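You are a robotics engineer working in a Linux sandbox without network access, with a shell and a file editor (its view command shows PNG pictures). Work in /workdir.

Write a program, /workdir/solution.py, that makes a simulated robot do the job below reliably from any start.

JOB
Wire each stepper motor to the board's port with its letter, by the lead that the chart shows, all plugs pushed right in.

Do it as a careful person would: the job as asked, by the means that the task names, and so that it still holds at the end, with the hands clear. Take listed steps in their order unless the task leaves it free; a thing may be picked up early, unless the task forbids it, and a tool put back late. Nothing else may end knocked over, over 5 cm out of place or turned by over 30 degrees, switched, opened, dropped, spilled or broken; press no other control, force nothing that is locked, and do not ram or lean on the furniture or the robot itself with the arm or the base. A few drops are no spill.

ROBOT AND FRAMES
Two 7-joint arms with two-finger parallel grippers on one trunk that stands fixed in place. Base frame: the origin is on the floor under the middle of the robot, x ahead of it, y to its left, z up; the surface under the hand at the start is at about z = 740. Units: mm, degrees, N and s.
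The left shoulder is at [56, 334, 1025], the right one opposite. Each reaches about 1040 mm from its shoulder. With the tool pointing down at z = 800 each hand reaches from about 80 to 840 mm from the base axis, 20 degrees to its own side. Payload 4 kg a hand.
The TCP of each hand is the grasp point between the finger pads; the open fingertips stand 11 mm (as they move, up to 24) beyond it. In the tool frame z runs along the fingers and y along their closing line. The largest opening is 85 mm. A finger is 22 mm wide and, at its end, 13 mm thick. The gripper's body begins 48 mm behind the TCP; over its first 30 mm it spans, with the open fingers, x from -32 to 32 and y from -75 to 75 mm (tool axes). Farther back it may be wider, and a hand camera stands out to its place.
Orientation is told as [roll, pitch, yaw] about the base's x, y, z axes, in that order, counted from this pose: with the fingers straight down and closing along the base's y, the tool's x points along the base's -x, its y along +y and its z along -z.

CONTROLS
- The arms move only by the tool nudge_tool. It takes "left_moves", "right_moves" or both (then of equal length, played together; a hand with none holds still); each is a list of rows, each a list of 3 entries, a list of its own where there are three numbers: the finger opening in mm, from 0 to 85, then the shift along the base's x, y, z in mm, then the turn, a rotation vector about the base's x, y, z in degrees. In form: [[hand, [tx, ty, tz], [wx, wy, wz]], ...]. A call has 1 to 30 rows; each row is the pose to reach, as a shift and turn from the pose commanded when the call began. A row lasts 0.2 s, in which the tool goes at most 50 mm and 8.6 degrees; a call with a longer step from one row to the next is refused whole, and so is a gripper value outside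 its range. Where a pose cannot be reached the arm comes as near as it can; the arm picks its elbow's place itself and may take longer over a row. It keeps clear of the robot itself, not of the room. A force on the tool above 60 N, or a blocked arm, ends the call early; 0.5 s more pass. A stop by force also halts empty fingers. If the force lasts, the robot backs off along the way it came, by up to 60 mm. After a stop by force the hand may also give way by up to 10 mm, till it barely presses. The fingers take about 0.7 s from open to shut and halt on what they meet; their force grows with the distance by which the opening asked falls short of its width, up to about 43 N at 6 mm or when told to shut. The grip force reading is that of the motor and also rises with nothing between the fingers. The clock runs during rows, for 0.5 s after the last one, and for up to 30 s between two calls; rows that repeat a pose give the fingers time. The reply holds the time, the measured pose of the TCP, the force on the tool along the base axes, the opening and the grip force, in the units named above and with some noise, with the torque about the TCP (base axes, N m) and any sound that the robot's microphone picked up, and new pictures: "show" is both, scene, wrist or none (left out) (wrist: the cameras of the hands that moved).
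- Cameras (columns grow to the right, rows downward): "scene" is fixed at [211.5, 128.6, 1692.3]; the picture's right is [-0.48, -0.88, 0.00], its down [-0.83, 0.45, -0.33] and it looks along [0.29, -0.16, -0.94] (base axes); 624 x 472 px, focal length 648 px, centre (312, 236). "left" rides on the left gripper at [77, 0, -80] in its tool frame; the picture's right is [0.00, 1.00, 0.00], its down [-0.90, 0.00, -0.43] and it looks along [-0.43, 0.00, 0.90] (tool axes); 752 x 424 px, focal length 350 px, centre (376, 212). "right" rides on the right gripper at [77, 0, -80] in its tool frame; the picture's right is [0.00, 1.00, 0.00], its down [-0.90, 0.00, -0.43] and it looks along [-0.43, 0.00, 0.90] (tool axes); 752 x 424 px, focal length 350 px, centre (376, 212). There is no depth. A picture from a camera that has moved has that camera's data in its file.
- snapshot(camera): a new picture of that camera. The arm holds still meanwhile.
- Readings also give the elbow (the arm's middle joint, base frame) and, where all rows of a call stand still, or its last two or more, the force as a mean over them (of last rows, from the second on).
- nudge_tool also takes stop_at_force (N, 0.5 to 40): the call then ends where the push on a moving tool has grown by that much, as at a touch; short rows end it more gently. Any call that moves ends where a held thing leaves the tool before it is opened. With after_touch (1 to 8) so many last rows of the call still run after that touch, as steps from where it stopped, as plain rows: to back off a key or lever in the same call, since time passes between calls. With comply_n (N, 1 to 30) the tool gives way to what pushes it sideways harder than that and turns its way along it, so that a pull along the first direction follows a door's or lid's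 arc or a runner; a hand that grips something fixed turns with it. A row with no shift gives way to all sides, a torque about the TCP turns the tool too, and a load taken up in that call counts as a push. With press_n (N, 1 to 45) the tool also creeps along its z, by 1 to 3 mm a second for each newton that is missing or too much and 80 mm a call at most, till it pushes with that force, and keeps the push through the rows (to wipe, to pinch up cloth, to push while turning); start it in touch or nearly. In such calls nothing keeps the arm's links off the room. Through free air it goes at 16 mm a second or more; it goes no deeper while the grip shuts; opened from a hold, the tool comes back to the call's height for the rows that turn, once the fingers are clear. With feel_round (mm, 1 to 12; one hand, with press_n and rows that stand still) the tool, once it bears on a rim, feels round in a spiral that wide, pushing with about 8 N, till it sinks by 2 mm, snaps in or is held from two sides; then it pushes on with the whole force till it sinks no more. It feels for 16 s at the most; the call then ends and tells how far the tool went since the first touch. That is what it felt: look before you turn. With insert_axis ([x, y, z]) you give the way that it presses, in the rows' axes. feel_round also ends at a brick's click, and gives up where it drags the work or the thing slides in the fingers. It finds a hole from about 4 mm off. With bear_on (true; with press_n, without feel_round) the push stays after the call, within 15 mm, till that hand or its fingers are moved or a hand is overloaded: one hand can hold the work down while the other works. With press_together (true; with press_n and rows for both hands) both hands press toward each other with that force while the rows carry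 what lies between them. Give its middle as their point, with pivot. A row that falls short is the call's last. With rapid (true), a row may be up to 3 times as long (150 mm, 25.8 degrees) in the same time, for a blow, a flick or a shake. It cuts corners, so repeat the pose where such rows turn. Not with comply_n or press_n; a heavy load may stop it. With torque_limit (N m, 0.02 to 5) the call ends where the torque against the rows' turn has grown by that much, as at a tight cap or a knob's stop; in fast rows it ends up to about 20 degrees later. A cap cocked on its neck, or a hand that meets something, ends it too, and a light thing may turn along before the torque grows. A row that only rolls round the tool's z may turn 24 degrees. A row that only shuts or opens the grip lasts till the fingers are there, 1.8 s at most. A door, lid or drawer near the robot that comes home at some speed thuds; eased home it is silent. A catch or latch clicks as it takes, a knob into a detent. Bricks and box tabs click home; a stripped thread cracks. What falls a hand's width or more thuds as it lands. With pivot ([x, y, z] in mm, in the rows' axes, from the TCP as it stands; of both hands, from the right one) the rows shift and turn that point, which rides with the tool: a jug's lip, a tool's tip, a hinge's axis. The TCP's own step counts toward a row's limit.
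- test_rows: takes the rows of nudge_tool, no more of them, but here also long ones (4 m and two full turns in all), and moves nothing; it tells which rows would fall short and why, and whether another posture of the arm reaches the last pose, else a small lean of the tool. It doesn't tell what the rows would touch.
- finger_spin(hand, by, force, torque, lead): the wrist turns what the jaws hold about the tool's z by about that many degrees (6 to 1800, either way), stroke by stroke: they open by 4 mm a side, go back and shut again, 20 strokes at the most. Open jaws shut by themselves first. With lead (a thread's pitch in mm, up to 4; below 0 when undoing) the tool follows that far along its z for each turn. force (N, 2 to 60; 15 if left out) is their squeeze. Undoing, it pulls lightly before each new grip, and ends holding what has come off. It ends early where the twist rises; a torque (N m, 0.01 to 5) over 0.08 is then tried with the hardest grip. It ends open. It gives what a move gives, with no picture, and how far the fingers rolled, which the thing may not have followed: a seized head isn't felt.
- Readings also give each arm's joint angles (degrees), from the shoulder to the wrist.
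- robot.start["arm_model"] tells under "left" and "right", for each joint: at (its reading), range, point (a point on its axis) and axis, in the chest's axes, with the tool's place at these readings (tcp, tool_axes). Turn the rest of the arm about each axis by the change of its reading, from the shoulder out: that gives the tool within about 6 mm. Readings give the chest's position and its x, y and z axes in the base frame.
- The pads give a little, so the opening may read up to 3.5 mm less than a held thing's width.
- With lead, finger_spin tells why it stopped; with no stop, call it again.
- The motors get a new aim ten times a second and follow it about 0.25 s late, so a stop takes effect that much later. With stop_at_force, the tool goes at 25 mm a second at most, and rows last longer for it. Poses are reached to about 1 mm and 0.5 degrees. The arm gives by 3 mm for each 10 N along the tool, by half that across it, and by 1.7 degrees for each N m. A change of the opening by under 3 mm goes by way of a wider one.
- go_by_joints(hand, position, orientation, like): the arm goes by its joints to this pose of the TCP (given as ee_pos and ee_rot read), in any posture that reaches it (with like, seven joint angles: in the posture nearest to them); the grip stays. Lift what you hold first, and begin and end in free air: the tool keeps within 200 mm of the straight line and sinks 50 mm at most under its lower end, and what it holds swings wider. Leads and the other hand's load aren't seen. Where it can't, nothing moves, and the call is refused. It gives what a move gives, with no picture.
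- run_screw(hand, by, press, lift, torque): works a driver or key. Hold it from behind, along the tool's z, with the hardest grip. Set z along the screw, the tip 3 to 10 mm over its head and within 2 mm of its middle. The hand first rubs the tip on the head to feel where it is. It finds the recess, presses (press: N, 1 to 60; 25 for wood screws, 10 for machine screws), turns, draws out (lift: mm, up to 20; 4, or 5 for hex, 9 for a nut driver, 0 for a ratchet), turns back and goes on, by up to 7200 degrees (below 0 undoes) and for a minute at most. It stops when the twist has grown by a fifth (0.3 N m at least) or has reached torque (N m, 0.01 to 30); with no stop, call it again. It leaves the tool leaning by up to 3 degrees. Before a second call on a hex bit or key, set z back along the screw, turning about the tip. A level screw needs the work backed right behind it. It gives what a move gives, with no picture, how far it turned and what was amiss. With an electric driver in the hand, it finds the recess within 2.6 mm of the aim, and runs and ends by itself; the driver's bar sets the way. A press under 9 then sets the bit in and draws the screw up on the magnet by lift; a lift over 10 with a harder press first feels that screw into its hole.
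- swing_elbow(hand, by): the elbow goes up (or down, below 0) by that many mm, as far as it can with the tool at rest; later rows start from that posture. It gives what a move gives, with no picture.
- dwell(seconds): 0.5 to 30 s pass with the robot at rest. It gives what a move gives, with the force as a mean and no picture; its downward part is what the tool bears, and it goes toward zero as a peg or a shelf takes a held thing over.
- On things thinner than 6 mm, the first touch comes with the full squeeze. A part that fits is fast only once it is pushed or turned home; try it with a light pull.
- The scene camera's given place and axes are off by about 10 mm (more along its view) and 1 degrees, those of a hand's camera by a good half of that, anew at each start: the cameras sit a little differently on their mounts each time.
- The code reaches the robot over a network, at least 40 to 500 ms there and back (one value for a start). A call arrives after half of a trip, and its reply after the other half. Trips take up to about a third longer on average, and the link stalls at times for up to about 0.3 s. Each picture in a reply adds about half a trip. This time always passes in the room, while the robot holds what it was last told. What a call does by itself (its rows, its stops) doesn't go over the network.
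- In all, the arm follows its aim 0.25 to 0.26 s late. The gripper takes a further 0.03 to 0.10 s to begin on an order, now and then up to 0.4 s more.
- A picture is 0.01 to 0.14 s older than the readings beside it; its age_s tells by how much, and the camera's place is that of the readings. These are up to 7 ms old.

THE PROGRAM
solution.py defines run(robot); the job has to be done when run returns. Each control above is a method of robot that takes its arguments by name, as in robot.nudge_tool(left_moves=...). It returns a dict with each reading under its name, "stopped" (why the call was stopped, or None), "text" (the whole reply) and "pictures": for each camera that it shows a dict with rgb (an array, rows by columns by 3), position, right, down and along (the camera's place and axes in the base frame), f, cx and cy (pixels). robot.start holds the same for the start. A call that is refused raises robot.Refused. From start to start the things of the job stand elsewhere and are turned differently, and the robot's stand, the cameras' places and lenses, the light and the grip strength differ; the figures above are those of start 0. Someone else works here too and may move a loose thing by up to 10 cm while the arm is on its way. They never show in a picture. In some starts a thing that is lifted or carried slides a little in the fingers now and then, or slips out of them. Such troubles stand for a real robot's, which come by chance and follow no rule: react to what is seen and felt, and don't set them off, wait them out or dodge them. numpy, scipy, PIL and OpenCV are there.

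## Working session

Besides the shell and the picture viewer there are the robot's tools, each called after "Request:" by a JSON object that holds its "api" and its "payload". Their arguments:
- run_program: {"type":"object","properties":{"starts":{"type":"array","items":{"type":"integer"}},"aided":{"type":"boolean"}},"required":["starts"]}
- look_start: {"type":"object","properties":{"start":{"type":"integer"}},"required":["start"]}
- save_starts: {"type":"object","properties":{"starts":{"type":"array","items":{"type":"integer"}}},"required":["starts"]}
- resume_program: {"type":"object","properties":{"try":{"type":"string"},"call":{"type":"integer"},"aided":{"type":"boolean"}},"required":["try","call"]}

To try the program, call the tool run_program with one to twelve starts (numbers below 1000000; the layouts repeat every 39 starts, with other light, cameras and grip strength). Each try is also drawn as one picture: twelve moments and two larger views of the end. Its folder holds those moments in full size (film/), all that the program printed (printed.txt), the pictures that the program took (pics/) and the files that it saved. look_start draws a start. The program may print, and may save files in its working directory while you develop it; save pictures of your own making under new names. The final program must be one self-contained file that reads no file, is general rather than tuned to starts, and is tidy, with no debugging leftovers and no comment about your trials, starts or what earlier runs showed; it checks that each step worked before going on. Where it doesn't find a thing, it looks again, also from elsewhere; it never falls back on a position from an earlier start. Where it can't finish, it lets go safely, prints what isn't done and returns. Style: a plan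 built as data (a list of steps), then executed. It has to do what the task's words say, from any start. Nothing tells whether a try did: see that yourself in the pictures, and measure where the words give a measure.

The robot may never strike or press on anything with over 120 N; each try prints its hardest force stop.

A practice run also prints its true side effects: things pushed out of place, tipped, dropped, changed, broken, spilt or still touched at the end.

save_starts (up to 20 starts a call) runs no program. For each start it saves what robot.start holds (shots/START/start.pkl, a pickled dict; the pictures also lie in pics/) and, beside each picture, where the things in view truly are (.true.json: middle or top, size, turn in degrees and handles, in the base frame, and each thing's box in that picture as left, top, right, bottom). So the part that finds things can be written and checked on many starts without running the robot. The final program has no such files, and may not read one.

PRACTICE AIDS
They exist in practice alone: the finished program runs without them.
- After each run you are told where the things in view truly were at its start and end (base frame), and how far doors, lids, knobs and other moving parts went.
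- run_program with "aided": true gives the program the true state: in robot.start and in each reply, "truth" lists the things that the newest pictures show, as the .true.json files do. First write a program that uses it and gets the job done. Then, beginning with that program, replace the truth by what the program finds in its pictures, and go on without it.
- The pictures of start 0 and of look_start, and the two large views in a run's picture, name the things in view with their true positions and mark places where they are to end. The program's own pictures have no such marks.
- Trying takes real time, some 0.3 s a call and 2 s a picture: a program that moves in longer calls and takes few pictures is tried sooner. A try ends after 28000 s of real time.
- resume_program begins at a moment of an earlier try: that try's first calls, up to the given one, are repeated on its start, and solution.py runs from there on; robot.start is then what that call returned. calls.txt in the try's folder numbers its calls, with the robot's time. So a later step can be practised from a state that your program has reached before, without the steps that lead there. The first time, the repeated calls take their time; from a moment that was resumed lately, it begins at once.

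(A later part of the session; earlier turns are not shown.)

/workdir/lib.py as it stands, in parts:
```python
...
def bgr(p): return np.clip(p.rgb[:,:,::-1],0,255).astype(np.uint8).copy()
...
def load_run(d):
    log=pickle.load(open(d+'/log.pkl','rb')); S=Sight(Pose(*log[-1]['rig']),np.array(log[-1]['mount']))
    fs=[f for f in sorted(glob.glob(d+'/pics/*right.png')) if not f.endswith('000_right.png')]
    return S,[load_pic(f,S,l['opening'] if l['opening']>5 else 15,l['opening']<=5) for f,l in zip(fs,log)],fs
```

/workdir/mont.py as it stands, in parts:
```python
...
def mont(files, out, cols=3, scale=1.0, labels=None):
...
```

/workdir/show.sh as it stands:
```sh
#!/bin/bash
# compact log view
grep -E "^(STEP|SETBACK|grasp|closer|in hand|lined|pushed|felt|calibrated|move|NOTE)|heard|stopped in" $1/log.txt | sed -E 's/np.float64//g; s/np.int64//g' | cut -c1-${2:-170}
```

```bash
cd /workdir && ./show.sh runs/010_start18 190 | grep -v "^lined\|^closer" | head -120
```

```text
STEP park_left_hand ()
STEP find_rig ()
calibrated [0.84 0.86 0.87 0.85 0.89] [574.68  51.78 740.  ] -44.93 [-0.96 -1.25  7.09 -0.17  0.16 -0.2 ]
STEP read_wiring ()
STEP connect (0,)
grasp blue [-170.3, -86.2, 26.6] y160.3 l8.0 r0.0 24 0.0 0.17
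in hand ([-0.2, 0.0, -0.0], [-1.3, -2.1, 0.0]) [0.72] [-3.2  0.  20.3]
      t67.6 [-194.5, -17.1, 60.0] y90.0 l5.2 r1.3 F [1.6, -3.5, 2.5] o 15.4 q [35, 60, -41, 70, -139, -59, -34]  stopped in row 9 (right hand): the force on the tool changed by as much as wa
pushed ([-194.9, -12.1, 40.1], [0.0, 0.7, 90.2]) ['heard: snap']
STEP connect (4,)
grasp blue [70.3, -169.0, 29.1] y0.3 l-0.0 r0.0 24 0.0 1.38
in hand ([0.4, 0.0, 0.2], [-0.3, -1.9, 0.0]) [0.91] [-3.9  0.  22.6]
      t99.2 [18.6, -15.4, 63.6] y90.0 l-2.8 r0.5 F [1.1, -3.1, 0.7] o 14.6 q [18, 66, -46, 55, -137, -76, -11]  stopped in row 9 (right hand): the force on the tool changed by as much as was
pushed ([18.4, -12.6, 40.8], [0.2, 0.9, 90.0]) ['heard: snap']
STEP connect (6,)
STEP connect (1,)
grasp red [-268.0, -143.1, 26.6] y177.3 l8.0 r0.0 24 0.0 0.17
in hand ([-0.3, 0.0, -0.1], [-0.4, -1.2, 0.0]) [0.84] [-3.  0. 22.]
      t131.5 [-124.8, -17.9, 61.5] y89.9 l6.5 r0.2 F [1.1, -2.5, 0.1] o 14.8 q [27, 59, -45, 74, -134, -58, -32]  stopped in row 9 (right hand): the force on the tool changed by as much as w
pushed ([-124.8, -12.5, 40.0], [-0.2, 0.6, 90.0]) ['heard: snap']
STEP connect (2,)
grasp red [116.5, -225.2, 26.6] y-12.0 l8.0 r0.0 24 0.0 0.17
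in hand ([-0.4, 0.0, -0.1], [-0.1, -1.7, 0.0]) [0.84] [-2.8  0.  22. ]
      t163.6 [-53.6, -17.4, 62.1] y90.1 l5.3 r0.1 F [0.1, -2.9, 0.7] o 15.1 q [19, 61, -48, 72, -132, -62, -26]  stopped in row 9 (right hand): the force on the tool changed by as much as wa
pushed ([-53.7, -12.7, 40.5], [-0.0, 0.9, 90.2]) ['heard: snap']
STEP connect (6,)
STEP lay_free (6,)
move [215.7, -214.4, 33.2] y175.9 l10.0 r-16.0
grasp yellow [275.7, -174.4, 32.2] y175.9 l10.0 r-16.0 24 0.0 7.31
STEP connect (6,)
STEP connect (7,)
grasp green [252.4, -146.1, 26.7] y1.2 l8.0 r0.0 24 0.0 0.17
in hand ([1.0, 0.0, 0.5], [-0.4, -4.3, 0.0]) [0.69] [-6.6  0.  19.9]
      t221.9 [195.4, -19.9, 59.6] y90.1 l2.7 r0.4 F [2.0, -1.6, -0.5] o 14.7 q [4, 70, -49, 47, -134, -75, 7]  stopped in row 9 (right hand): the force on the tool changed by as much as was 
pushed ([195.3, -12.3, 40.1], [-0.0, 1.0, 90.2]) ['heard: snap']
STEP connect (3,)
grasp green [-96.4, -146.8, 33.4] y169.5 l8.0 r-9.0 24 0.0 8.15
in hand ([1.6, 0.0, 1.1], [-0.1, -2.1, 0.0]) [0.28] [-4.5  0.  28.4]
      t253.2 [-17.0, -13.5, 69.0] y90.0 l6.0 r-0.4 F [-0.3, -1.7, 1.0] o 15.3 q [16, 61, -48, 70, -133, -62, -22]  stopped in row 11 (right hand): the force on the tool changed by as much as
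pushed ([-16.8, -7.7, 40.2], [-0.4, 1.8, 90.0]) []
STEP connect (6,)
STEP connect (3,)
grasp green [-18.0, -24.7, 58.0] y90.0 l8.0 r-0.0 24 0.0 1.16
      t275.9 [-17.6, -19.0, 58.9] y90.3 l7.0 r-0.4 F [-0.1, -2.4, 0.8] o 15.4 q [16, 60, -47, 74, -132, -58, -23]  stopped in row 7 (right hand): the force on the tool changed by as much as 
pushed ([-17.5, -11.8, 39.0], [-0.4, -1.3, 90.3]) ['heard: snap']
STEP connect (6,)
STEP lay_free (6,)
move [209.6, -205.7, 27.8] y-14.8 l10.0 r0.0
grasp yellow [209.6, -205.7, 26.8] y-14.8 l10.0 r0.0 24 0.0 0.0
      t302.8 [209.2, -206.7, 30.1] y-14.6 l9.7 r0.0 F [-0.1, -0.2, 0.3] o 12.8 q [3, 48, -20, 93, -144, -44, -103]  stopped in row 3 (right hand): the force on the tool changed by as much as
STEP connect (6,)
STEP lay_free (6,)
move [172.9, -154.3, 30.1] y-17.5 l-0.0 r52.0
grasp yellow [181.0, -188.6, 28.1] y-17.5 l-0.0 r-15.0 18 20.0 2.54
STEP connect (6,)
STEP lay_free (5,)
move [-125.8, -170.1, 25.3] y163.9 l-0.0 r0.0
grasp yellow [-85.8, -90.1, 24.3] y163.9 l-0.0 r0.0 18 36.0 3.97
      t362.3 [-123.8, -169.5, 36.7] y164.0 l-0.1 r0.0 F [-0.3, 1.4, -0.1] o 2.0 q [50, 42, 2, 102, -2, 36, -108]   ['heard: pop, pop']
STEP connect (5,)
STEP connect (4,)
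grasp blue [9.3, -184.1, 30.4] y22.6 l8.0 r0.0 24 0.0 3.43
in hand ([0.0, -0.0, 0.0], [-1.7, 0.0, -0.0]) [0.87] [-3.4 -0.  22.8]
      t395.6 [18.6, -19.9, 62.2] y89.3 l10.3 r1.9 F [0.2, -2.8, 2.3] o 15.2 q [67, 79, 90, 79, -88, 88, -123]  stopped in row 9 (right hand): the force on the tool changed by as much as was 
pushed ([17.9, -12.5, 40.4], [0.1, 0.3, 89.7]) ['heard: snap']
STEP connect (5,)
STEP lay_free (1,)
SETBACK the arm cannot reach the lead
STEP lay_free (1,)
SETBACK the arm cannot reach the lead
STEP lay_free (5,)
move [-177.4, -166.6, 28.7] y160.0 l10.0 r0.0
grasp yellow [-177.4, -166.6, 27.7] y160.0 l10.0 r0.0 24 0.0 0.0
STEP connect (5,)
STEP lay_free (5,)
move [-138.4, -196.4, 30.1] y164.5 l-0.0 r52.0
grasp yellow [-145.6, -182.4, 28.1] y164.5 l-0.0 r-15.0 18 20.0 2.37
      t445.0 [-146.2, -181.4, 27.7] y164.5 l-0.0 r-15.1 F [0.6, 0.1, 0.9] o 17.9 q [70, 39, 20, 120, -32, 11, -85]  stopped in row 5 (right hand): the force on the tool changed by as much as
STEP connect (5,)
SETBACK the arm fell short of its aim
```

View /workdir/runs/010_start18/film.png

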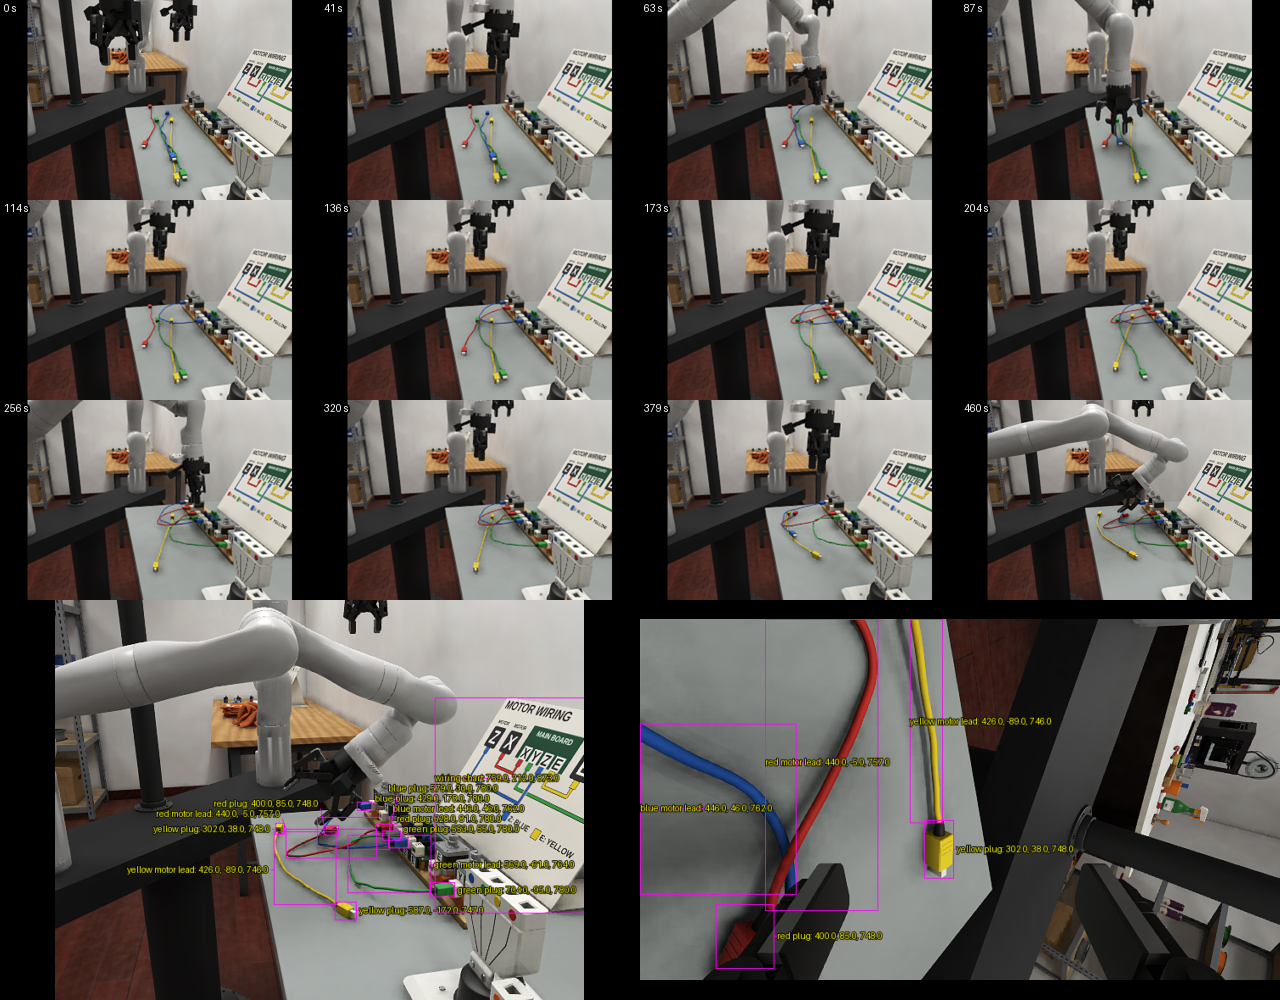

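```bash
cd /workdir && awk '/STEP connect \(3,\)/{c++} c>=2' runs/010_start18/log.txt | grep -v "^   seen\|option" | sed -E 's/np.float64//g; s/np.int64//g' | cut -c1-200 | sed -n 1,140p
```

```text
STEP connect (3,)
grasp green [-18.0, -24.7, 58.0] y90.0 l8.0 r-0.0 24 0.0 1.16
      t269.1 [-17.8, -31.6, 100.2] y90.2 l8.1 r-0.2 F [-0.0, 0.0, -0.3] o 23.6 q [14, 56, -49, 76, -134, -59, -23] PIC43  
closer green 1.64 [3.7 8.6] [0.57 0.49 0.45 0.69] ([-18.0, -18.5, 38.3], [0.2, -2.0, 89.3])
      t270.4 [-18.1, -26.8, 81.3] y89.5 l7.9 r0.4 F [-0.0, -0.6, -0.3] o 23.6 q [14, 58, -48, 76, -133, -58, -23]   
      t272.1 [-16.8, -25.9, 56.9] y90.1 l7.8 r-0.1 F [-0.1, 0.2, 0.4] o 23.6 q [15, 60, -47, 76, -131, -56, -24]   
      t273.8 [-17.1, -26.0, 58.1] y90.1 l7.7 r-0.1 F [-0.6, -1.5, 0.2] o 15.4 q [15, 60, -47, 76, -132, -56, -24]   
lined up ([-17.1, -18.5, 38.3], [-0.1, -2.0, 90.1])
      t275.9 [-17.6, -19.0, 58.9] y90.3 l7.0 r-0.4 F [-0.1, -2.4, 0.8] o 15.4 q [16, 60, -47, 74, -132, -58, -23]  stopped in row 7 (right hand): the force on the tool changed by as much as was asked;
pushed ([-17.5, -11.8, 39.0], [-0.4, -1.3, 90.3]) ['heard: snap']
      t277.7 [-17.6, -19.0, 58.9] y90.3 l7.0 r-0.3 F [-0.4, -0.1, -0.1] o 23.7 q [16, 60, -47, 74, -132, -58, -23]   
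      t278.9 [-17.1, -24.7, 107.2] y90.2 l8.1 r-0.1 F [0.1, -0.3, -0.7] o 23.7 q [14, 56, -50, 74, -134, -61, -22]   
STEP connect (6,)
      t281.2 [-120.9, -134.0, 257.0] y90.1 l-3.2 r-0.2 F [-0.1, -0.2, 0.8] o 84.8 q [20, 41, -56, 73, -148, -85, -28] PIC44  
      t283.1 [1.4, -187.7, 230.5] y89.8 l8.1 r0.1 F [0.1, -0.4, -0.1] o 84.8 q [-9, 32, -62, 98, -148, -62, -17] PIC45  
      t285.0 [126.4, -130.4, 255.3] y89.9 l-2.9 r-0.2 F [0.8, 0.0, 0.4] o 84.8 q [-1, 47, -54, 62, -143, -90, 0] PIC46  
   truth [('b', [-195.1, -12.1, 40.0], 90), ('b', [18.4, -12.4, 40.0], 90), ('g', [-17.6, -13.0, 39.0], 270), ('g', [195.2, -12.6, 40.0], 270), ('r', [-124.4, -12.2, 40.0], 90), ('r', [-53.7, -12.3, 4
turns {'yellow': [0, 0, 2, 1, 0, 74]} set()
STEP lay_free (6,)
move [209.6, -205.7, 27.8] y-14.8 l10.0 r0.0
grasp yellow [209.6, -205.7, 26.8] y-14.8 l10.0 r0.0 24 0.0 0.0
      t294.6 [206.3, -204.2, 68.7] y-14.6 l9.9 r-0.1 F [0.1, 0.4, -0.8] o 24.2 q [2, 45, -22, 91, -146, -49, -101] PIC47  
closer yellow 1.76 [ 3.6 90.8] [0.08 0.98 0.87 0.9 ] ([215.9, -207.8, 7.5], [91.8, -0.3, -14.2])
      t295.8 [204.9, -204.5, 50.0] y-14.7 l9.9 r0.1 F [0.3, 0.1, 0.4] o 24.2 q [3, 46, -21, 92, -145, -46, -102]   
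      t297.5 [208.3, -206.6, 28.5] y-14.7 l9.9 r-0.0 F [-0.0, -0.6, -0.8] o 24.2 q [3, 49, -20, 93, -144, -44, -103]   
      t299.2 [208.6, -206.3, 28.6] y-15.0 l10.2 r0.1 F [-0.1, 0.1, 0.1] o 12.8 q [4, 49, -19, 93, -144, -44, -104]   
      t301.3 [208.0, -206.5, 39.7] y-15.0 l10.2 r0.1 F [0.0, 0.1, 0.1] o 12.8 q [4, 48, -20, 93, -144, -45, -103]   
      t302.8 [209.2, -206.7, 30.1] y-14.6 l9.7 r0.0 F [-0.1, -0.2, 0.3] o 12.8 q [3, 48, -20, 93, -144, -44, -103]  stopped in row 3 (right hand): the force on the tool changed by as much as was asked
      t304.5 [209.5, -205.9, 30.3] y-14.6 l9.7 r0.0 F [0.0, 0.0, 0.2] o 24.1 q [3, 49, -20, 93, -144, -44, -103]   
      t305.8 [201.7, -203.9, 77.8] y-14.5 l9.7 r0.1 F [0.1, -1.1, 0.5] o 23.6 q [2, 44, -22, 92, -147, -50, -101]   
STEP connect (6,)
      t310.1 [129.2, -131.4, 256.1] y89.8 l-3.1 r-0.3 F [0.1, -0.0, 0.4] o 85.5 q [-1, 47, -54, 61, -143, -90, 0] PIC48  
      t312.1 [1.5, -189.6, 232.1] y89.9 l8.3 r0.0 F [-0.5, 0.0, -0.2] o 85.5 q [-10, 31, -62, 98, -148, -61, -16] PIC49  
      t314.1 [-120.7, -129.6, 255.8] y89.9 l-3.0 r-0.1 F [-0.3, 0.4, 0.1] o 85.5 q [20, 41, -55, 72, -148, -85, -27] PIC50  
   truth [('b', [-195.1, -12.1, 40.0], 90), ('b', [18.4, -12.4, 40.0], 90), ('g', [-17.6, -13.0, 39.0], 270), ('g', [195.2, -12.6, 40.0], 270), ('r', [-124.4, -12.2, 40.0], 90), ('r', [-53.7, -12.3, 4
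turns {'yellow': [0, 0, 2, 1, 0, 75]} set()
STEP lay_free (6,)
move [172.9, -154.3, 30.1] y-17.5 l-0.0 r52.0
grasp yellow [181.0, -188.6, 28.1] y-17.5 l-0.0 r-15.0 18 20.0 2.54
      t323.9 [183.3, -179.4, 68.6] y-17.5 l-0.1 r-14.8 F [-0.1, 0.1, -0.7] o 17.6 q [3, 58, -28, 66, -155, -77, -94] PIC51  
closer cable yellow [0.  0.4 1.  1.  1.  1.  1.  1.  1.  0.9 0.4 0.  0.  0.  0.  0.  0. ]
      t324.9 [183.3, -182.8, 51.4] y-17.5 l-0.0 r-14.9 F [-0.3, 0.3, -0.9] o 17.6 q [3, 59, -27, 68, -154, -74, -94]   
      t326.8 [181.4, -190.3, 27.7] y-17.5 l0.0 r-14.8 F [-0.0, -0.3, 1.7] o 17.6 q [2, 60, -27, 70, -154, -71, -95]   
      t328.5 [181.4, -190.3, 27.7] y-17.5 l0.0 r-14.8 F [0.1, 0.0, 0.1] o 2.8 q [2, 60, -27, 70, -154, -71, -95]   
      t332.9 [172.8, -155.8, 43.1] y-17.6 l0.1 r51.8 F [0.6, -0.4, -0.5] o 2.8 q [18, 52, 14, 132, -154, 59, -101]   
      t334.1 [172.6, -154.5, 29.2] y-17.6 l0.1 r51.7 F [0.4, 0.7, -0.1] o 2.8 q [18, 54, 14, 131, -155, 60, -101]   
      t335.4 [173.4, -153.7, 30.6] y-17.2 l0.2 r52.1 F [0.7, 0.3, 2.1] o 17.7 q [17, 54, 14, 131, -155, 61, -100]   
      t336.8 [160.3, -191.8, 60.3] y-17.2 l0.2 r52.1 F [-0.4, 0.0, -0.6] o 17.9 q [15, 50, 15, 139, -152, 64, -98]   
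STEP connect (6,)
      t341.7 [131.4, -132.5, 255.2] y89.6 l-2.9 r-0.3 F [-0.0, -0.2, 0.4] o 84.8 q [33, 38, 23, 64, -12, 83, -147] PIC52  
      t343.7 [1.2, -186.8, 232.4] y90.0 l7.9 r0.2 F [-0.5, -0.2, -0.2] o 84.8 q [48, 19, 22, 99, -12, 56, -156] PIC53  
      t345.5 [-121.9, -133.1, 255.3] y89.9 l-3.1 r-0.2 F [-0.4, 0.1, 0.6] o 84.8 q [60, 31, 20, 75, -10, 79, -175] PIC54  
   truth [('b', [-195.1, -12.1, 40.0], 91), ('b', [18.4, -12.4, 40.0], 90), ('g', [-17.6, -13.0, 39.0], 270), ('g', [195.2, -12.6, 40.0], 270), ('r', [-124.4, -12.2, 40.0], 90), ('r', [-53.7, -12.3, 4
turns {'yellow': [0, 0, 2, 1, 0, 73]} set()
STEP lay_free (5,)
move [-125.8, -170.1, 25.3] y163.9 l-0.0 r0.0
grasp yellow [-85.8, -90.1, 24.3] y163.9 l-0.0 r0.0 18 36.0 3.97
      t355.2 [-86.8, -88.4, 67.0] y164.2 l0.1 r-0.1 F [-0.3, 0.1, -0.4] o 17.8 q [45, 46, 2, 84, -2, 50, -103] PIC55  
closer cable yellow [0.  0.  0.  0.  0.2 0.8 1.  1.  1.  1.  0.9 0.7 0.4 0.  0.  0.  0. ]
      t356.2 [-86.0, -90.2, 47.7] y163.7 l0.1 r0.3 F [-0.4, 0.8, -0.1] o 17.8 q [45, 48, 2, 84, -2, 48, -103]   
      t357.9 [-85.5, -89.7, 24.3] y164.0 l-0.1 r0.0 F [0.1, -0.7, 2.9] o 17.8 q [45, 50, 2, 85, -2, 45, -103]   
      t359.6 [-86.0, -90.8, 24.1] y164.0 l-0.0 r0.0 F [0.0, -0.5, 2.4] o 2.0 q [45, 50, 2, 85, -2, 45, -103]   
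      t362.3 [-123.8, -169.5, 36.7] y164.0 l-0.1 r0.0 F [-0.3, 1.4, -0.1] o 2.0 q [50, 42, 2, 102, -2, 36, -108]   ['heard: pop, pop']
      t363.6 [-126.7, -169.9, 24.4] y164.0 l-0.1 r-0.1 F [1.2, 2.6, 0.6] o 2.0 q [50, 43, 2, 103, -2, 34, -108]   
      t364.9 [-126.7, -169.9, 24.8] y163.7 l-0.0 r-0.2 F [0.6, 2.1, 0.4] o 17.8 q [50, 43, 2, 103, -2, 34, -108]   
      t366.2 [-127.5, -171.2, 74.8] y163.7 l-0.0 r-0.3 F [0.4, 1.8, -0.6] o 18.0 q [51, 37, 3, 101, -2, 41, -108]   
STEP connect (5,)
      t369.7 [-119.3, -131.7, 256.7] y90.1 l-3.0 r0.5 F [-0.2, -0.1, 0.1] o 84.9 q [60, 31, 22, 75, -12, 79, -173] PIC56  
      t371.5 [0.7, -188.7, 231.4] y89.9 l8.0 r-0.4 F [0.3, -0.5, -0.3] o 84.9 q [50, 19, 24, 100, -12, 55, -156] PIC57  
      t373.5 [127.3, -131.6, 255.2] y89.9 l-3.1 r0.2 F [0.4, 0.0, 0.6] o 84.9 q [34, 38, 25, 63, -14, 84, -147] PIC58  
   truth [('b', [-192.3, -13.5, 40.0], 97), ('b', [15.4, -182.1, 8.0], 23), ('g', [-18.3, -12.3, 40.0], 268), ('g', [195.2, -12.6, 40.0], 270), ('r', [-179.7, -136.6, 7.0], 147), ('r', [-53.7, -12.3, 
turns {'yellow': [0, 0, 2, 1, 2, 139], 'blue': [0, 0, 1, 0, 0, 12], 'red': [0, 1, 1, 0, 0, 12]} {4}
STEP connect (4,)
grasp blue [9.3, -184.1, 30.4] y22.6 l8.0 r0.0 24 0.0 3.43
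      t382.6 [5.9, -187.2, 73.3] y22.7 l8.0 r-0.1 F [0.2, 0.4, -1.1] o 24.6 q [82, 81, 101, 109, -78, 90, -174] PIC59  
closer blue 1.73 [ 4.4 10.2] [0.82 0.82 0.86 0.68] ([15.5, -181.6, 8.4], [-10.6, 2.4, 22.8])
      t383.8 [5.6, -185.5, 53.6] y22.7 l8.0 r-0.2 F [-0.4, -0.4, -0.2] o 24.6 q [82, 82, 99, 109, -81, 88, -174]   
      t385.6 [9.4, -184.1, 30.2] y22.7 l7.9 r-0.1 F [-0.4, 0.3, -0.5] o 24.6 q [81, 85, 97, 110, -84, 87, -173]   
      t387.1 [9.4, -184.1, 30.5] y22.7 l8.2 r0.3 F [-0.0, -0.0, 1.0] o 15.7 q [81, 85, 97, 110, -84, 87, -173]   
      t391.2 [18.0, -39.8, 61.8] y89.7 l10.8 r-0.1 F [0.0, 0.5, -0.5] o 15.7 q [70, 79, 91, 85, -88, 87, -119] PIC60  
   truth [('b', [18.4, -32.2, 40.0], 89)]
in hand ([0.0, -0.0, 0.0], [-1.7, 0.0, -0.0]) [0.87] [-3.4 -0.  22.8]
      t392.3 [19.0, -36.1, 61.6] y89.8 l10.4 r1.9 F [0.1, -0.1, -0.1] o 15.7 q [68, 78, 90, 83, -88, 88, -119]   
      t393.2 [19.1, -30.6, 61.9] y89.3 l10.8 r1.8 F [-1.0, 0.4, -0.2] o 15.7 q [68, 78, 90, 82, -89, 87, -120]   
lined up ([18.5, -23.0, 40.2], [0.0, -0.2, 89.7])
      t395.6 [18.6, -19.9, 62.2] y89.3 l10.3 r1.9 F [0.2, -2.8, 2.3] o 15.2 q [67, 79, 90, 79, -88, 88, -123]  stopped in row 9 (right hand): the force on the tool changed by as much as was asked; the
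pushed ([17.9, -12.5, 40.4], [0.1, 0.3, 89.7]) ['heard: snap']
      t396.9 [18.4, -19.5, 61.5] y89.3 l10.8 r1.8 F [-0.1, -0.7, 0.3] o 24.2 q [67, 79, 90, 80, -89, 88, -122]   
      t398.2 [19.5, -29.2, 111.0] y89.3 l10.8 r1.8 F [0.4, 0.1, -0.7] o 24.2 q [67, 74, 93, 80, -85, 91, -122]   
STEP connect (5,)
      t400.5 [128.9, -133.0, 256.7] y90.0 l-3.2 r-0.2 F [0.3, -0.2, 0.4] o 85.1 q [53, 58, 89, 65, -57, 104, -120] PIC61  
      t402.5 [0.8, -186.8, 230.9] y90.1 l8.1 r0.1 F [-0.4, -0.2, -0.2] o 85.1 q [82, 52, 99, 100, -59, 88, -113] PIC62  
      t404.3 [-118.2, -132.3, 255.2] y89.8 l-3.2 r0.1 F [-1.1, 0.2, -0.2] o 85.1 q [85, 57, 95, 76, -57, 104, -139] PIC63  
   truth [('b', [-192.3, -13.5, 40.0], 97), ('b', [18.4, -12.4, 40.0], 90), ('g', [-17.6, -13.0, 40.0], 269), ('g', [195.2, -12.6, 40.0], 270), ('r', [-146.4, -107.6, 8.0], 145), ('r', [-53.7, -12.3, 
turns {'yellow': [0, 0, 2, 1, 0, 140], 'red': [0, 0, 1, 0, 0, 11]} set()
STEP lay_free (1,)
SETBACK the arm cannot reach the lead
turns {'yellow': [0, 0, 2, 1, 0, 140], 'red': [0, 0, 1, 0, 0, 11]} set()
STEP lay_free (1,)
SETBACK the arm cannot reach the lead
turns {'yellow': [0, 0, 2, 1, 0, 140], 'red': [1, 0, 1, 0, 0, 11]} set()
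STEP lay_free (5,)
move [-177.4, -166.6, 28.7] y160.0 l10.0 r0.0
grasp yellow [-177.4, -166.6, 27.7] y160.0 l10.0 r0.0 24 0.0 0.0
      t414.0 [-171.0, -168.9, 69.1] y160.2 l10.0 r-0.2 F [-0.1, -0.0, -0.5] o 24.3 q [89, 55, 69, 107, -68, 68, -57] PIC64  
closer yellow 1.76 [ 3.5 89.4] [0.94 0.97 0.99 0.91] ([-184.0, -164.4, 7.4], [88.9, -1.5, 159.7])
      t415.2 [-173.6, -167.5, 52.3] y160.1 l10.0 r-0.1 F [-0.1, 0.3, 0.3] o 24.3 q [88, 57, 68, 107, -71, 68, -56]   
      t416.9 [-178.0, -166.3, 26.8] y159.6 l10.0 r-0.1 F [0.3, -0.1, -0.3] o 24.3 q [88, 60, 65, 107, -74, 66, -55]   
      t418.4 [-178.0, -166.3, 27.0] y159.6 l10.0 r-0.1 F [-0.2, -0.1, 0.2] o 12.6 q [88, 60, 65, 107, -74, 66, -55]   
      t420.5 [-177.3, -167.6, 40.6] y160.0 l10.0 r0.2 F [-1.1, -0.2, -0.1] o 12.6 q [88, 58, 66, 107, -72, 67, -56]   
      t421.8 [-176.8, -167.1, 28.7] y160.0 l10.0 r0.2 F [0.7, -0.4, 0.4] o 12.6 q [88, 60, 66, 107, -74, 66, -55]   
      t423.1 [-176.7, -166.8, 28.6] y160.0 l10.0 r0.2 F [-0.0, -0.0, 0.0] o 23.7 q [88, 60, 66, 107, -74, 66, -55]   
      t424.4 [-169.3, -170.0, 78.6] y160.0 l10.1 r0.0 F [-0.1, -0.1, 0.2] o 23.7 q [89, 54, 70, 106, -67, 70, -58]   
STEP connect (5,)
      t427.7 [-120.4, -131.6, 256.2] y89.9 l-3.0 r0.0 F [0.1, -0.0, 0.5] o 85.0 q [86, 55, 91, 76, -54, 101, -141] PIC65  
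      t429.8 [-0.4, -187.7, 230.9] y90.2 l7.9 r0.0 F [0.3, -0.3, -0.1] o 85.0 q [82, 49, 96, 100, -56, 84, -115] PIC66  
      t431.8 [129.9, -132.3, 257.2] y89.9 l-2.8 r0.1 F [0.5, 0.2, 0.2] o 85.0 q [53, 55, 84, 64, -54, 101, -122] PIC67  
   truth [('b', [-192.3, -13.5, 40.0], 97), ('b', [18.4, -12.4, 40.0], 90), ('g', [-17.6, -13.0, 40.0], 269), ('g', [195.2, -12.6, 40.0], 270), ('r', [-147.1, -102.7, 8.0], 133), ('r', [-53.7, -12.3, 
turns {'yellow': [0, 0, 2, 1, 0, 143], 'red': [1, 0, 1, 0, 0, 11]} set()
STEP lay_free (5,)
move [-138.4, -196.4, 30.1] y164.5 l-0.0 r52.0
grasp yellow [-145.6, -182.4, 28.1] y164.5 l-0.0 r-15.0 18 20.0 2.37
      t441.9 [-147.1, -193.2, 67.4] y164.5 l-0.0 r-15.3 F [-0.5, 0.5, -0.9] o 17.9 q [76, 33, 27, 121, -29, 17, -88] PIC68  
closer cable yellow [0.  0.  0.  0.4 0.9 1.  1.  1.  1.  1.  1.  0.7 0.1 0.  0.  0.  0. ]
      t442.9 [-147.2, -187.3, 50.6] y164.4 l-0.1 r-14.7 F [-0.4, 0.1, -1.5] o 17.9 q [74, 36, 24, 120, -30, 15, -87]   
      t445.0 [-146.2, -181.4, 27.7] y164.5 l-0.0 r-15.1 F [0.6, 0.1, 0.9] o 17.9 q [70, 39, 20, 120, -32, 11, -85]  stopped in row 5 (right hand): the force on the tool changed by as much as was asked
      t446.5 [-146.1, -181.5, 27.7] y164.5 l-0.0 r-15.1 F [0.2, -0.0, 0.1] o 3.5 q [70, 39, 20, 120, -32, 11, -85]   
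      t450.2 [-137.8, -197.0, 43.4] y164.5 l-0.0 r52.0 F [-0.3, -0.3, 0.0] o 3.5 q [49, 74, 17, 48, -23, 111, -95]   
      t451.5 [-138.9, -196.9, 29.9] y164.6 l-0.0 r52.0 F [0.6, 0.5, -0.8] o 3.5 q [49, 76, 16, 48, -23, 110, -95]   
      t452.8 [-139.2, -197.2, 30.8] y164.5 l-0.1 r51.9 F [-0.1, -0.7, 1.3] o 17.8 q [49, 76, 16, 48, -23, 110, -95]   
      t455.5 [-128.7, -159.7, 62.6] y164.6 l0.3 r50.3 F [0.2, -0.1, 0.3] o 18.6 q [37, 80, -24, 33, 7, 118, -112]   
STEP connect (5,)
      t456.9 [-128.7, -159.9, 62.3] y164.6 l0.3 r50.4 F [0.0, 0.7, 0.5] o 85.2 q [37, 80, -24, 33, 7, 118, -112] PIC69  ['right hand out of reach, approached as far as the arm can: row 1 (row 1: joint
SETBACK the arm fell short of its aim
      t458.1 [-128.7, -159.9, 62.4] y164.6 l0.3 r50.3 F [-0.0, -0.0, -0.1] o 85.2 q [37, 80, -24, 33, 7, 118, -112]   
      t459.0 [-127.5, -157.6, 64.2] y164.2 l0.4 r50.0 F [-0.5, -1.5, 0.0] o 85.2 q [38, 79, -20, 33, 4, 117, -111]   ['right hand out of reach, approached as far as the arm can: row 1 (row 1: joint 6 
      t459.9 [-128.0, -157.1, 76.8] y164.3 l0.4 r49.5 F [0.7, 0.4, 0.7] o 85.2 q [38, 78, -20, 33, 4, 118, -111] PIC70  ['right hand out of reach, approached as far as the arm can: row 1 (row 1: joint
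```

```bash
cd /workdir && cat > show.sh <<'EOF'
#!/bin/bash
# compact log view
grep -E "^(STEP|SETBACK|grasp|in hand|pushed|felt|move|NOTE)|heard: (pop|thud|[^s])|out of reach" $1/log.txt | sed -E 's/np.float64//g; s/np.int64//g' | awk '/^STEP/{printf "\n%s ", $2 $3; next} /^in hand/{sub(/^in hand /,""); printf "| H %s ", $0; next} /^pushed/{sub(/^pushed /,""); printf "| P %s ", $0; next} {printf "| %s ", $0}' | sed -E 's/  +/ /g; s/, /,/g; s/heard: //g' | cut -c1-${2:-260}; echo
EOF
for s in 6 12 9; do echo "== $s"; ./show.sh runs/010_start$s; done
```

```text
== 6

park_left_hand() 
find_rig() 
read_wiring() 
lay_free(6,) | move [178.0,-124.9,27.3] y22.6 l15.0 r-0.0 | grasp yellow [298.0,15.1,26.3] y22.6 l15.0 r-0.0 18 12.0 3.14 
connect(6,) | grasp yellow [264.7,-152.8,26.6] y-29.1 l8.0 r0.0 24 0.0 0.17 | H ([-0.4,0.0,-0.2],[-0.2,-1.1,0.0]) [0.91] [-3.4 0. 21.1] | P ([125.3,-12.5,40.6],[0.1,0.6,90.0]) ['snap'] 
connect(5,) 
lay_free(5,) | SETBACK the arm cannot reach the lead 
lay_free(5,) | SETBACK the arm cannot reach the lead 
connect(1,) | grasp red [-251.2,-84.3,26.6] y-172.4 l8.0 r0.0 24 0.0 0.17 | H ([-0.0,-0.0,0.0],[-0.0,-1.4,-0.0]) [0.88] [-3.6 -0. 20.6] | P ([-124.9,-11.9,40.3],[-0.0,0.5,90.1]) ['snap'] 
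connect(2,) | grasp red [98.6,-36.2,26.6] y12.0 l8.0 r0.0 24 0.0 0.17 | H ([-1.4,-0.0,-0.8],[-0.0,-1.5,-0.0]) [0.85] [ 0.2 -0. 21.1] | P ([-53.9,-11.6,39.8],[0.2,0.7,90.1]) ['snap'] 
connect(0,) | grasp blue [-107.7,-135.0,27.4] y-165.9 l16.0 r0.0 24 0.0 1.04 | H ([-0.6,0.0,-0.4],[-0.1,-1.4,0.0]) [0.83] [-3. 0. 23.6] | P ([-194.6,-12.4,40.4],[0.1,1.2,90.0]) ['snap'] 
connect(4,) 
connect(7,) | grasp green [142.5,-227.9,26.6] y-4.5 l8.0 r0.0 24 0.0 0.17 | H ([-0.1,-0.0,-0.0],[0.2,-1.3,-0.0]) [0.87] [-4.2 -0. 20. ] | P ([195.5,-12.5,40.2],[-0.1,0.6,90.0]) ['snap'] 
connect(3,) | grasp green [-58.8,-206.8,26.6] y-171.6 l8.0 r0.0 24 0.0 0.17 | H ([-0.3,0.0,-0.1],[-1.0,-1.4,0.0]) [0.88] [-3.3 0. 22. ] | P ([-17.6,-12.2,40.1],[-0.0,0.9,90.0]) ['snap'] 
connect(4,) 
lay_free(4,) | move [-100.3,-194.5,25.3] y-6.2 l-0.0 r0.0 | grasp blue [-20.3,-114.5,24.3] y-6.2 l-0.0 r0.0 18 100.0 4.48 
connect(4,) | grasp blue [43.5,-191.9,26.7] y3.8 l8.0 r0.0 24 0.0 0.17 | H ([-0.0,-0.0,-0.0],[0.4,-1.5,-0.0]) [0.88] [-2.3 -0. 22.8] | P ([18.5,-12.4,40.6],[0.0,0.8,90.3]) ['snap'] 
connect(5,) 
lay_free(5,) | move [204.6,-158.1,27.5] y137.2 l30.0 r0.0 | grasp yellow [44.6,-38.1,26.5] y137.2 l30.0 r0.0 18 132.0 7.82 
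connect(5,) | grasp yellow [47.6,-100.7,34.1] y145.7 l16.0 r9.0 24 0.0 5.7 | H ([-0.9,-0.0,-0.6],[-1.2,-0.1,0.0]) [0.39] [-1.4 -0. 26.5] | P ([54.9,-19.3,38.0],[-0.2,1.0,89.7]) [] | felt ([53.5,-11.3,43.1],[1.7,6.6,90.4]) ['snap'] 
clear_hand() 

== 12

park_left_hand() 
find_rig() 
read_wiring() 
connect(6,) | grasp yellow [258.3,-88.8,26.6] y-6.8 l8.0 r0.0 24 0.0 0.17 | H ([-0.0,-0.0,0.0],[-0.0,-1.0,-0.0]) [0.78] [-2.9 -0. 21.3] | P ([125.1,-12.4,40.4],[0.1,0.8,90.0]) ['snap'] 
connect(5,) | grasp yellow [-111.5,-26.4,34.1] y144.8 l16.0 r-9.0 24 0.0 5.87 | H ([-0.4,-0.0,-0.3],[-1.1,-0.4,0.0]) [0.77] [-2.8 -0. 29.8] | P ([53.7,-12.3,39.7],[0.2,0.5,89.8]) ['snap'] 
connect(0,) | grasp blue [-239.0,-85.9,26.6] y-176.3 l8.0 r0.0 24 0.0 0.17 | H ([-0.1,0.0,-0.0],[-0.4,-1.1,0.0]) [0.84] [-3.2 0. 22. ] | P ([-195.6,-12.0,40.3],[-0.1,0.6,90.4]) ['snap'] 
connect(4,) 
lay_free(4,) | move [-61.2,-127.1,25.3] y24.0 l-0.0 r0.0 | grasp blue [18.8,-87.1,24.3] y24.0 l-0.0 r0.0 18 52.0 3.13 
connect(4,) | grasp blue [7.4,-104.9,26.6] y43.5 l8.0 r0.0 24 0.0 0.17 | H ([-0.5,-0.0,-0.4],[0.1,-0.3,-0.0]) [0.78] [-2.7 -0. 21.7] | P ([18.1,-11.3,39.6],[-0.0,0.9,90.5]) ['snap'] 
connect(1,) | grasp red [-196.7,-165.1,26.8] y-179.3 l8.0 r0.0 24 0.0 0.17 | H ([-0.4,-0.0,-0.2],[0.2,-1.1,-0.0]) [0.88] [-2.7 -0. 20.8] | P ([-125.2,-12.3,40.2],[-0.2,0.6,90.0]) ['snap'] 
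connect(2,) | grasp red [151.8,-153.5,26.6] y1.9 l8.0 r0.0 24 0.0 0.17 | H ([-0.0,-0.0,0.0],[0.2,-1.3,-0.0]) [0.84] [-3.3 -0. 21.1] | P ([-54.1,-12.2,40.2],[-0.1,0.7,90.2]) ['snap'] 
connect(7,) | grasp green [198.2,-206.3,27.6] y2.5 l16.0 r0.0 24 0.0 0.69 | H ([-0.4,-0.0,-0.3],[0.2,-1.0,-0.0]) [0.9] [-1.7 -0. 22.7] | P ([195.0,-11.9,40.2],[0.2,0.8,90.5]) ['snap'] 
connect(3,) | grasp green [-55.6,-217.5,26.6] y-165.8 l8.0 r0.0 24 0.0 0.17 | H ([0.2,-0.0,-0.0],[-0.9,0.5,-0.0]) [0.97] [-4.7 -0. 19.9] | P ([-18.1,-11.5,40.0],[0.2,0.8,90.5]) ['snap'] 
clear_hand() 

== 9

park_left_hand() 
find_rig() 
read_wiring() 
connect(0,) | grasp blue [-159.5,-63.7,27.4] y177.1 l16.0 r0.0 24 0.0 1.11 | H ([0.5,0.0,0.3],[0.1,-0.7,0.0]) [0.64] [-5.2 0. 22.2] | P ([-195.6,-12.7,40.4],[-0.2,0.5,90.1]) ['snap'] 
connect(4,) | grasp blue [89.0,-79.2,30.4] y21.0 l8.0 r0.0 24 0.0 3.37 | H ([0.1,-0.0,-0.1],[0.8,-0.1,-0.0]) [0.78] [-3.1 -0. 23.7] | P ([17.5,-11.7,40.2],[-0.1,0.3,89.9]) ['snap'] 
connect(1,) | grasp red [-244.6,-64.5,26.6] y161.5 l8.0 r0.0 24 0.0 0.17 | H ([-0.0,0.0,-0.0],[0.2,-0.3,0.0]) [0.78] [-3.4 0. 20.7] | P ([-125.1,-12.8,40.4],[0.2,0.8,90.4]) ['snap'] 
connect(2,) | grasp red [130.0,-145.7,30.4] y17.1 l8.0 r0.0 24 0.0 2.88 | H ([-0.2,-0.0,-0.2],[0.1,-0.6,-0.0]) [0.71] [-3.5 -0. 24.5] | P ([-54.2,-12.1,40.1],[-0.1,0.7,90.5]) ['snap'] 
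connect(7,) | grasp green [243.9,-77.7,27.6] y4.2 l16.0 r0.0 24 0.0 0.69 | H ([-0.0,-0.0,-0.1],[0.1,-1.4,-0.0]) [0.81] [-2.8 -0. 21.7] | P ([194.9,-12.1,40.3],[-0.2,0.7,90.5]) ['snap'] 
connect(3,) 
lay_free(3,) | move [170.9,-96.2,25.3] y-166.3 l-0.0 r0.0 | grasp green [30.9,-136.2,24.3] y-166.3 l-0.0 r0.0 18 108.0 4.72 
connect(3,) | grasp green [14.1,-148.7,29.6] y173.0 l8.0 r9.0 24 0.0 3.73 | H ([0.3,-0.0,0.1],[-1.6,-0.8,0.0]) [0.56] [-3.3 -0. 24.5] | P ([-18.7,-12.2,40.1],[0.4,0.5,90.3]) ['snap'] 
connect(6,) | grasp yellow [204.6,-159.9,26.6] y5.2 l8.0 r0.0 24 0.0 0.17 | H ([-0.1,-0.0,-0.0],[0.1,-1.0,-0.0]) [0.91] [-3.4 -0. 21.5] | P ([125.9,-19.9,40.6],[0.1,0.7,89.8]) [] | felt ([124.9,-12.6,41.3],[1.5,3.9,90.3]) ['snap'] 
connect(5,) 
lay_free(5,) | move [90.0,-203.5,25.3] y-166.9 l-0.0 r0.0 | grasp yellow [-30.0,-143.5,24.3] y-166.9 l-0.0 r0.0 18 108.0 4.99 
connect(5,) | grasp yellow [-58.2,-252.4,26.6] y-174.9 l8.0 r0.0 24 0.0 0.46 | H ([-0.2,0.0,-0.1],[-0.5,-1.2,0.0]) [0.88] [-3.1 0. 21.4] | P ([54.1,-12.7,40.5],[-0.1,0.7,90.4]) ['snap'] 
clear_hand() 
```

```bash
cd /workdir && grep -E "seen yellow|^STEP lay|^move|^grasp yellow" runs/010_start18/log.txt | sed -E 's/np.float64//g; s/np.int64//g' | cut -c1-150 | awk '!s[substr($0,1,24)]++'; cat runs/010_start18/calls.txt | head -5
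```

```text
   seen yellow ([-81.4, -89.6, 8.3], [86.8, 0.3, 161.7]) 1.76 
   seen yellow ([274.9, -167.5, 8.8], [92.9, -2.3, -3.5]) 1.76 
   seen yellow ([-81.5, -89.6, 8.6], [85.9, 0.7, 161.4]) 1.76 
   seen yellow ([275.2, -167.2, 8.0], [92.5, -0.8, -4.2]) 1.75 
   seen yellow ([275.0, -167.5, 8.2], [92.9, -0.5, -3.5]) 1.76 
   seen yellow ([275.1, -167.5, 8.4], [92.8, -0.6, -4.1]) 1.75 
   seen yellow ([-81.7, -89.5, 8.2], [86.9, 0.1, 161.5]) 1.77 
   seen yellow ([275.3, -167.2, 7.6], [92.7, -0.7, -4.1]) 1.76 
STEP lay_free (6,)
move [215.7, -214.4, 33.2] y175.9 l10.0 r-16.0
grasp yellow [275.7, -174.4, 32.2] y175.9 l10.0 r-16.0 24 0.0 7.31
   seen yellow ([215.3, -207.9, 8.3], [91.2, -1.2, -15.0]) 1.76 
   seen yellow ([-124.9, -74.9, 8.6], [87.2, -2.5, 159.8]) 1.59 
   seen yellow ([215.5, -208.0, 8.1], [91.0, -1.2, -15.2]) 1.76 
   seen yellow ([-124.7, -75.0, 8.8], [87.0, -2.3, 159.4]) 1.58 
   seen yellow ([215.4, -208.0, 7.7], [91.0, -1.1, -15.2]) 1.77 
   seen yellow ([216.5, -207.6, 6.4], [90.8, -1.0, -14.8]) 1.77 
   seen yellow ([-125.2, -73.8, 6.7], [87.2, -1.9, 159.1]) 1.41 
move [209.6, -205.7, 27.8] y-14.8 l10.0 r0.0
grasp yellow [209.6, -205.7, 26.8] y-14.8 l10.0 r0.0 24 0.0 0.0
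   seen yellow ([217.7, -207.8, 7.4], [91.1, -1.1, -14.5]) 1.76 
   seen yellow ([-123.3, -74.9, 7.8], [87.6, -2.1, 155.6]) 1.32 
move [172.9, -154.3, 30.1] y-17.5 l-0.0 r52.0
grasp yellow [181.0, -188.6, 28.1] y-17.5 l-0.0 r-15.0 18 20.0 2.54
   seen yellow ([217.1, -150.0, 7.5], [91.9, -1.8, -6.1]) 1.77 
   seen yellow ([-140.0, -73.0, 7.7], [86.7, -0.6, 158.9]) 1.6 
STEP lay_free (5,)
move [-125.8, -170.1, 25.3] y163.9 l-0.0 r0.0
grasp yellow [-85.8, -90.1, 24.3] y163.9 l-0.0 r0.0 18 36.0 3.97
   seen yellow ([170.0, -139.4, 7.1], [90.9, -1.5, 28.1]) 1.75 
   seen yellow ([-184.5, -163.9, 7.4], [89.5, -1.3, 160.2]) 1.38 
   seen yellow ([-184.0, -164.2, 7.9], [89.4, -1.4, 160.0]) 1.76 
   seen yellow ([169.6, -139.8, 7.1], [91.0, -1.7, 28.0]) 1.76 
STEP lay_free (1,)
move [-177.4, -166.6, 28.7] y160.0 l10.0 r0.0
grasp yellow [-177.4, -166.6, 27.7] y160.0 l10.0 r0.0 24 0.0 0.0
   seen yellow ([174.5, -142.7, 7.2], [91.8, -1.8, 20.7]) 1.74 
   seen yellow ([-183.1, -164.9, 7.5], [90.0, -1.5, 159.5]) 1.74 
move [-138.4, -196.4, 30.1] y164.5 l-0.0 r52.0
grasp yellow [-145.6, -182.4, 28.1] y164.5 l-0.0 r-15.0 18 20.0 2.37
1 4.5 s nudge_tool
2 19.8 s go_by_joints
3 21.1 s nudge_tool
4 24.3 s nudge_tool
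5 27.4 s nudge_tool
```

```bash
cd /workdir
python3 -c "
from lib import *
from mont import *
S,P,fs=load_run('runs/010_start18')
mont([bgr(P[k]) for k in (7,19,49,53)],'v/a.png',2,1.0,labels=[7,19,49,53])"; grep -n "PIC7 \|PIC19 " runs/010_start18/log.txt | cut -c1-80
```

```text
17:      t42.6 [1.5, -186.5, 231.3] y89.7 l8.0 r0.0 F [-0.6, -0.1, -0.0] o 85.3 
91:      t118.1 [-262.9, -146.2, 67.6] y177.3 l7.9 r0.0 F [-0.2, -0.2, -0.6] o 2
```

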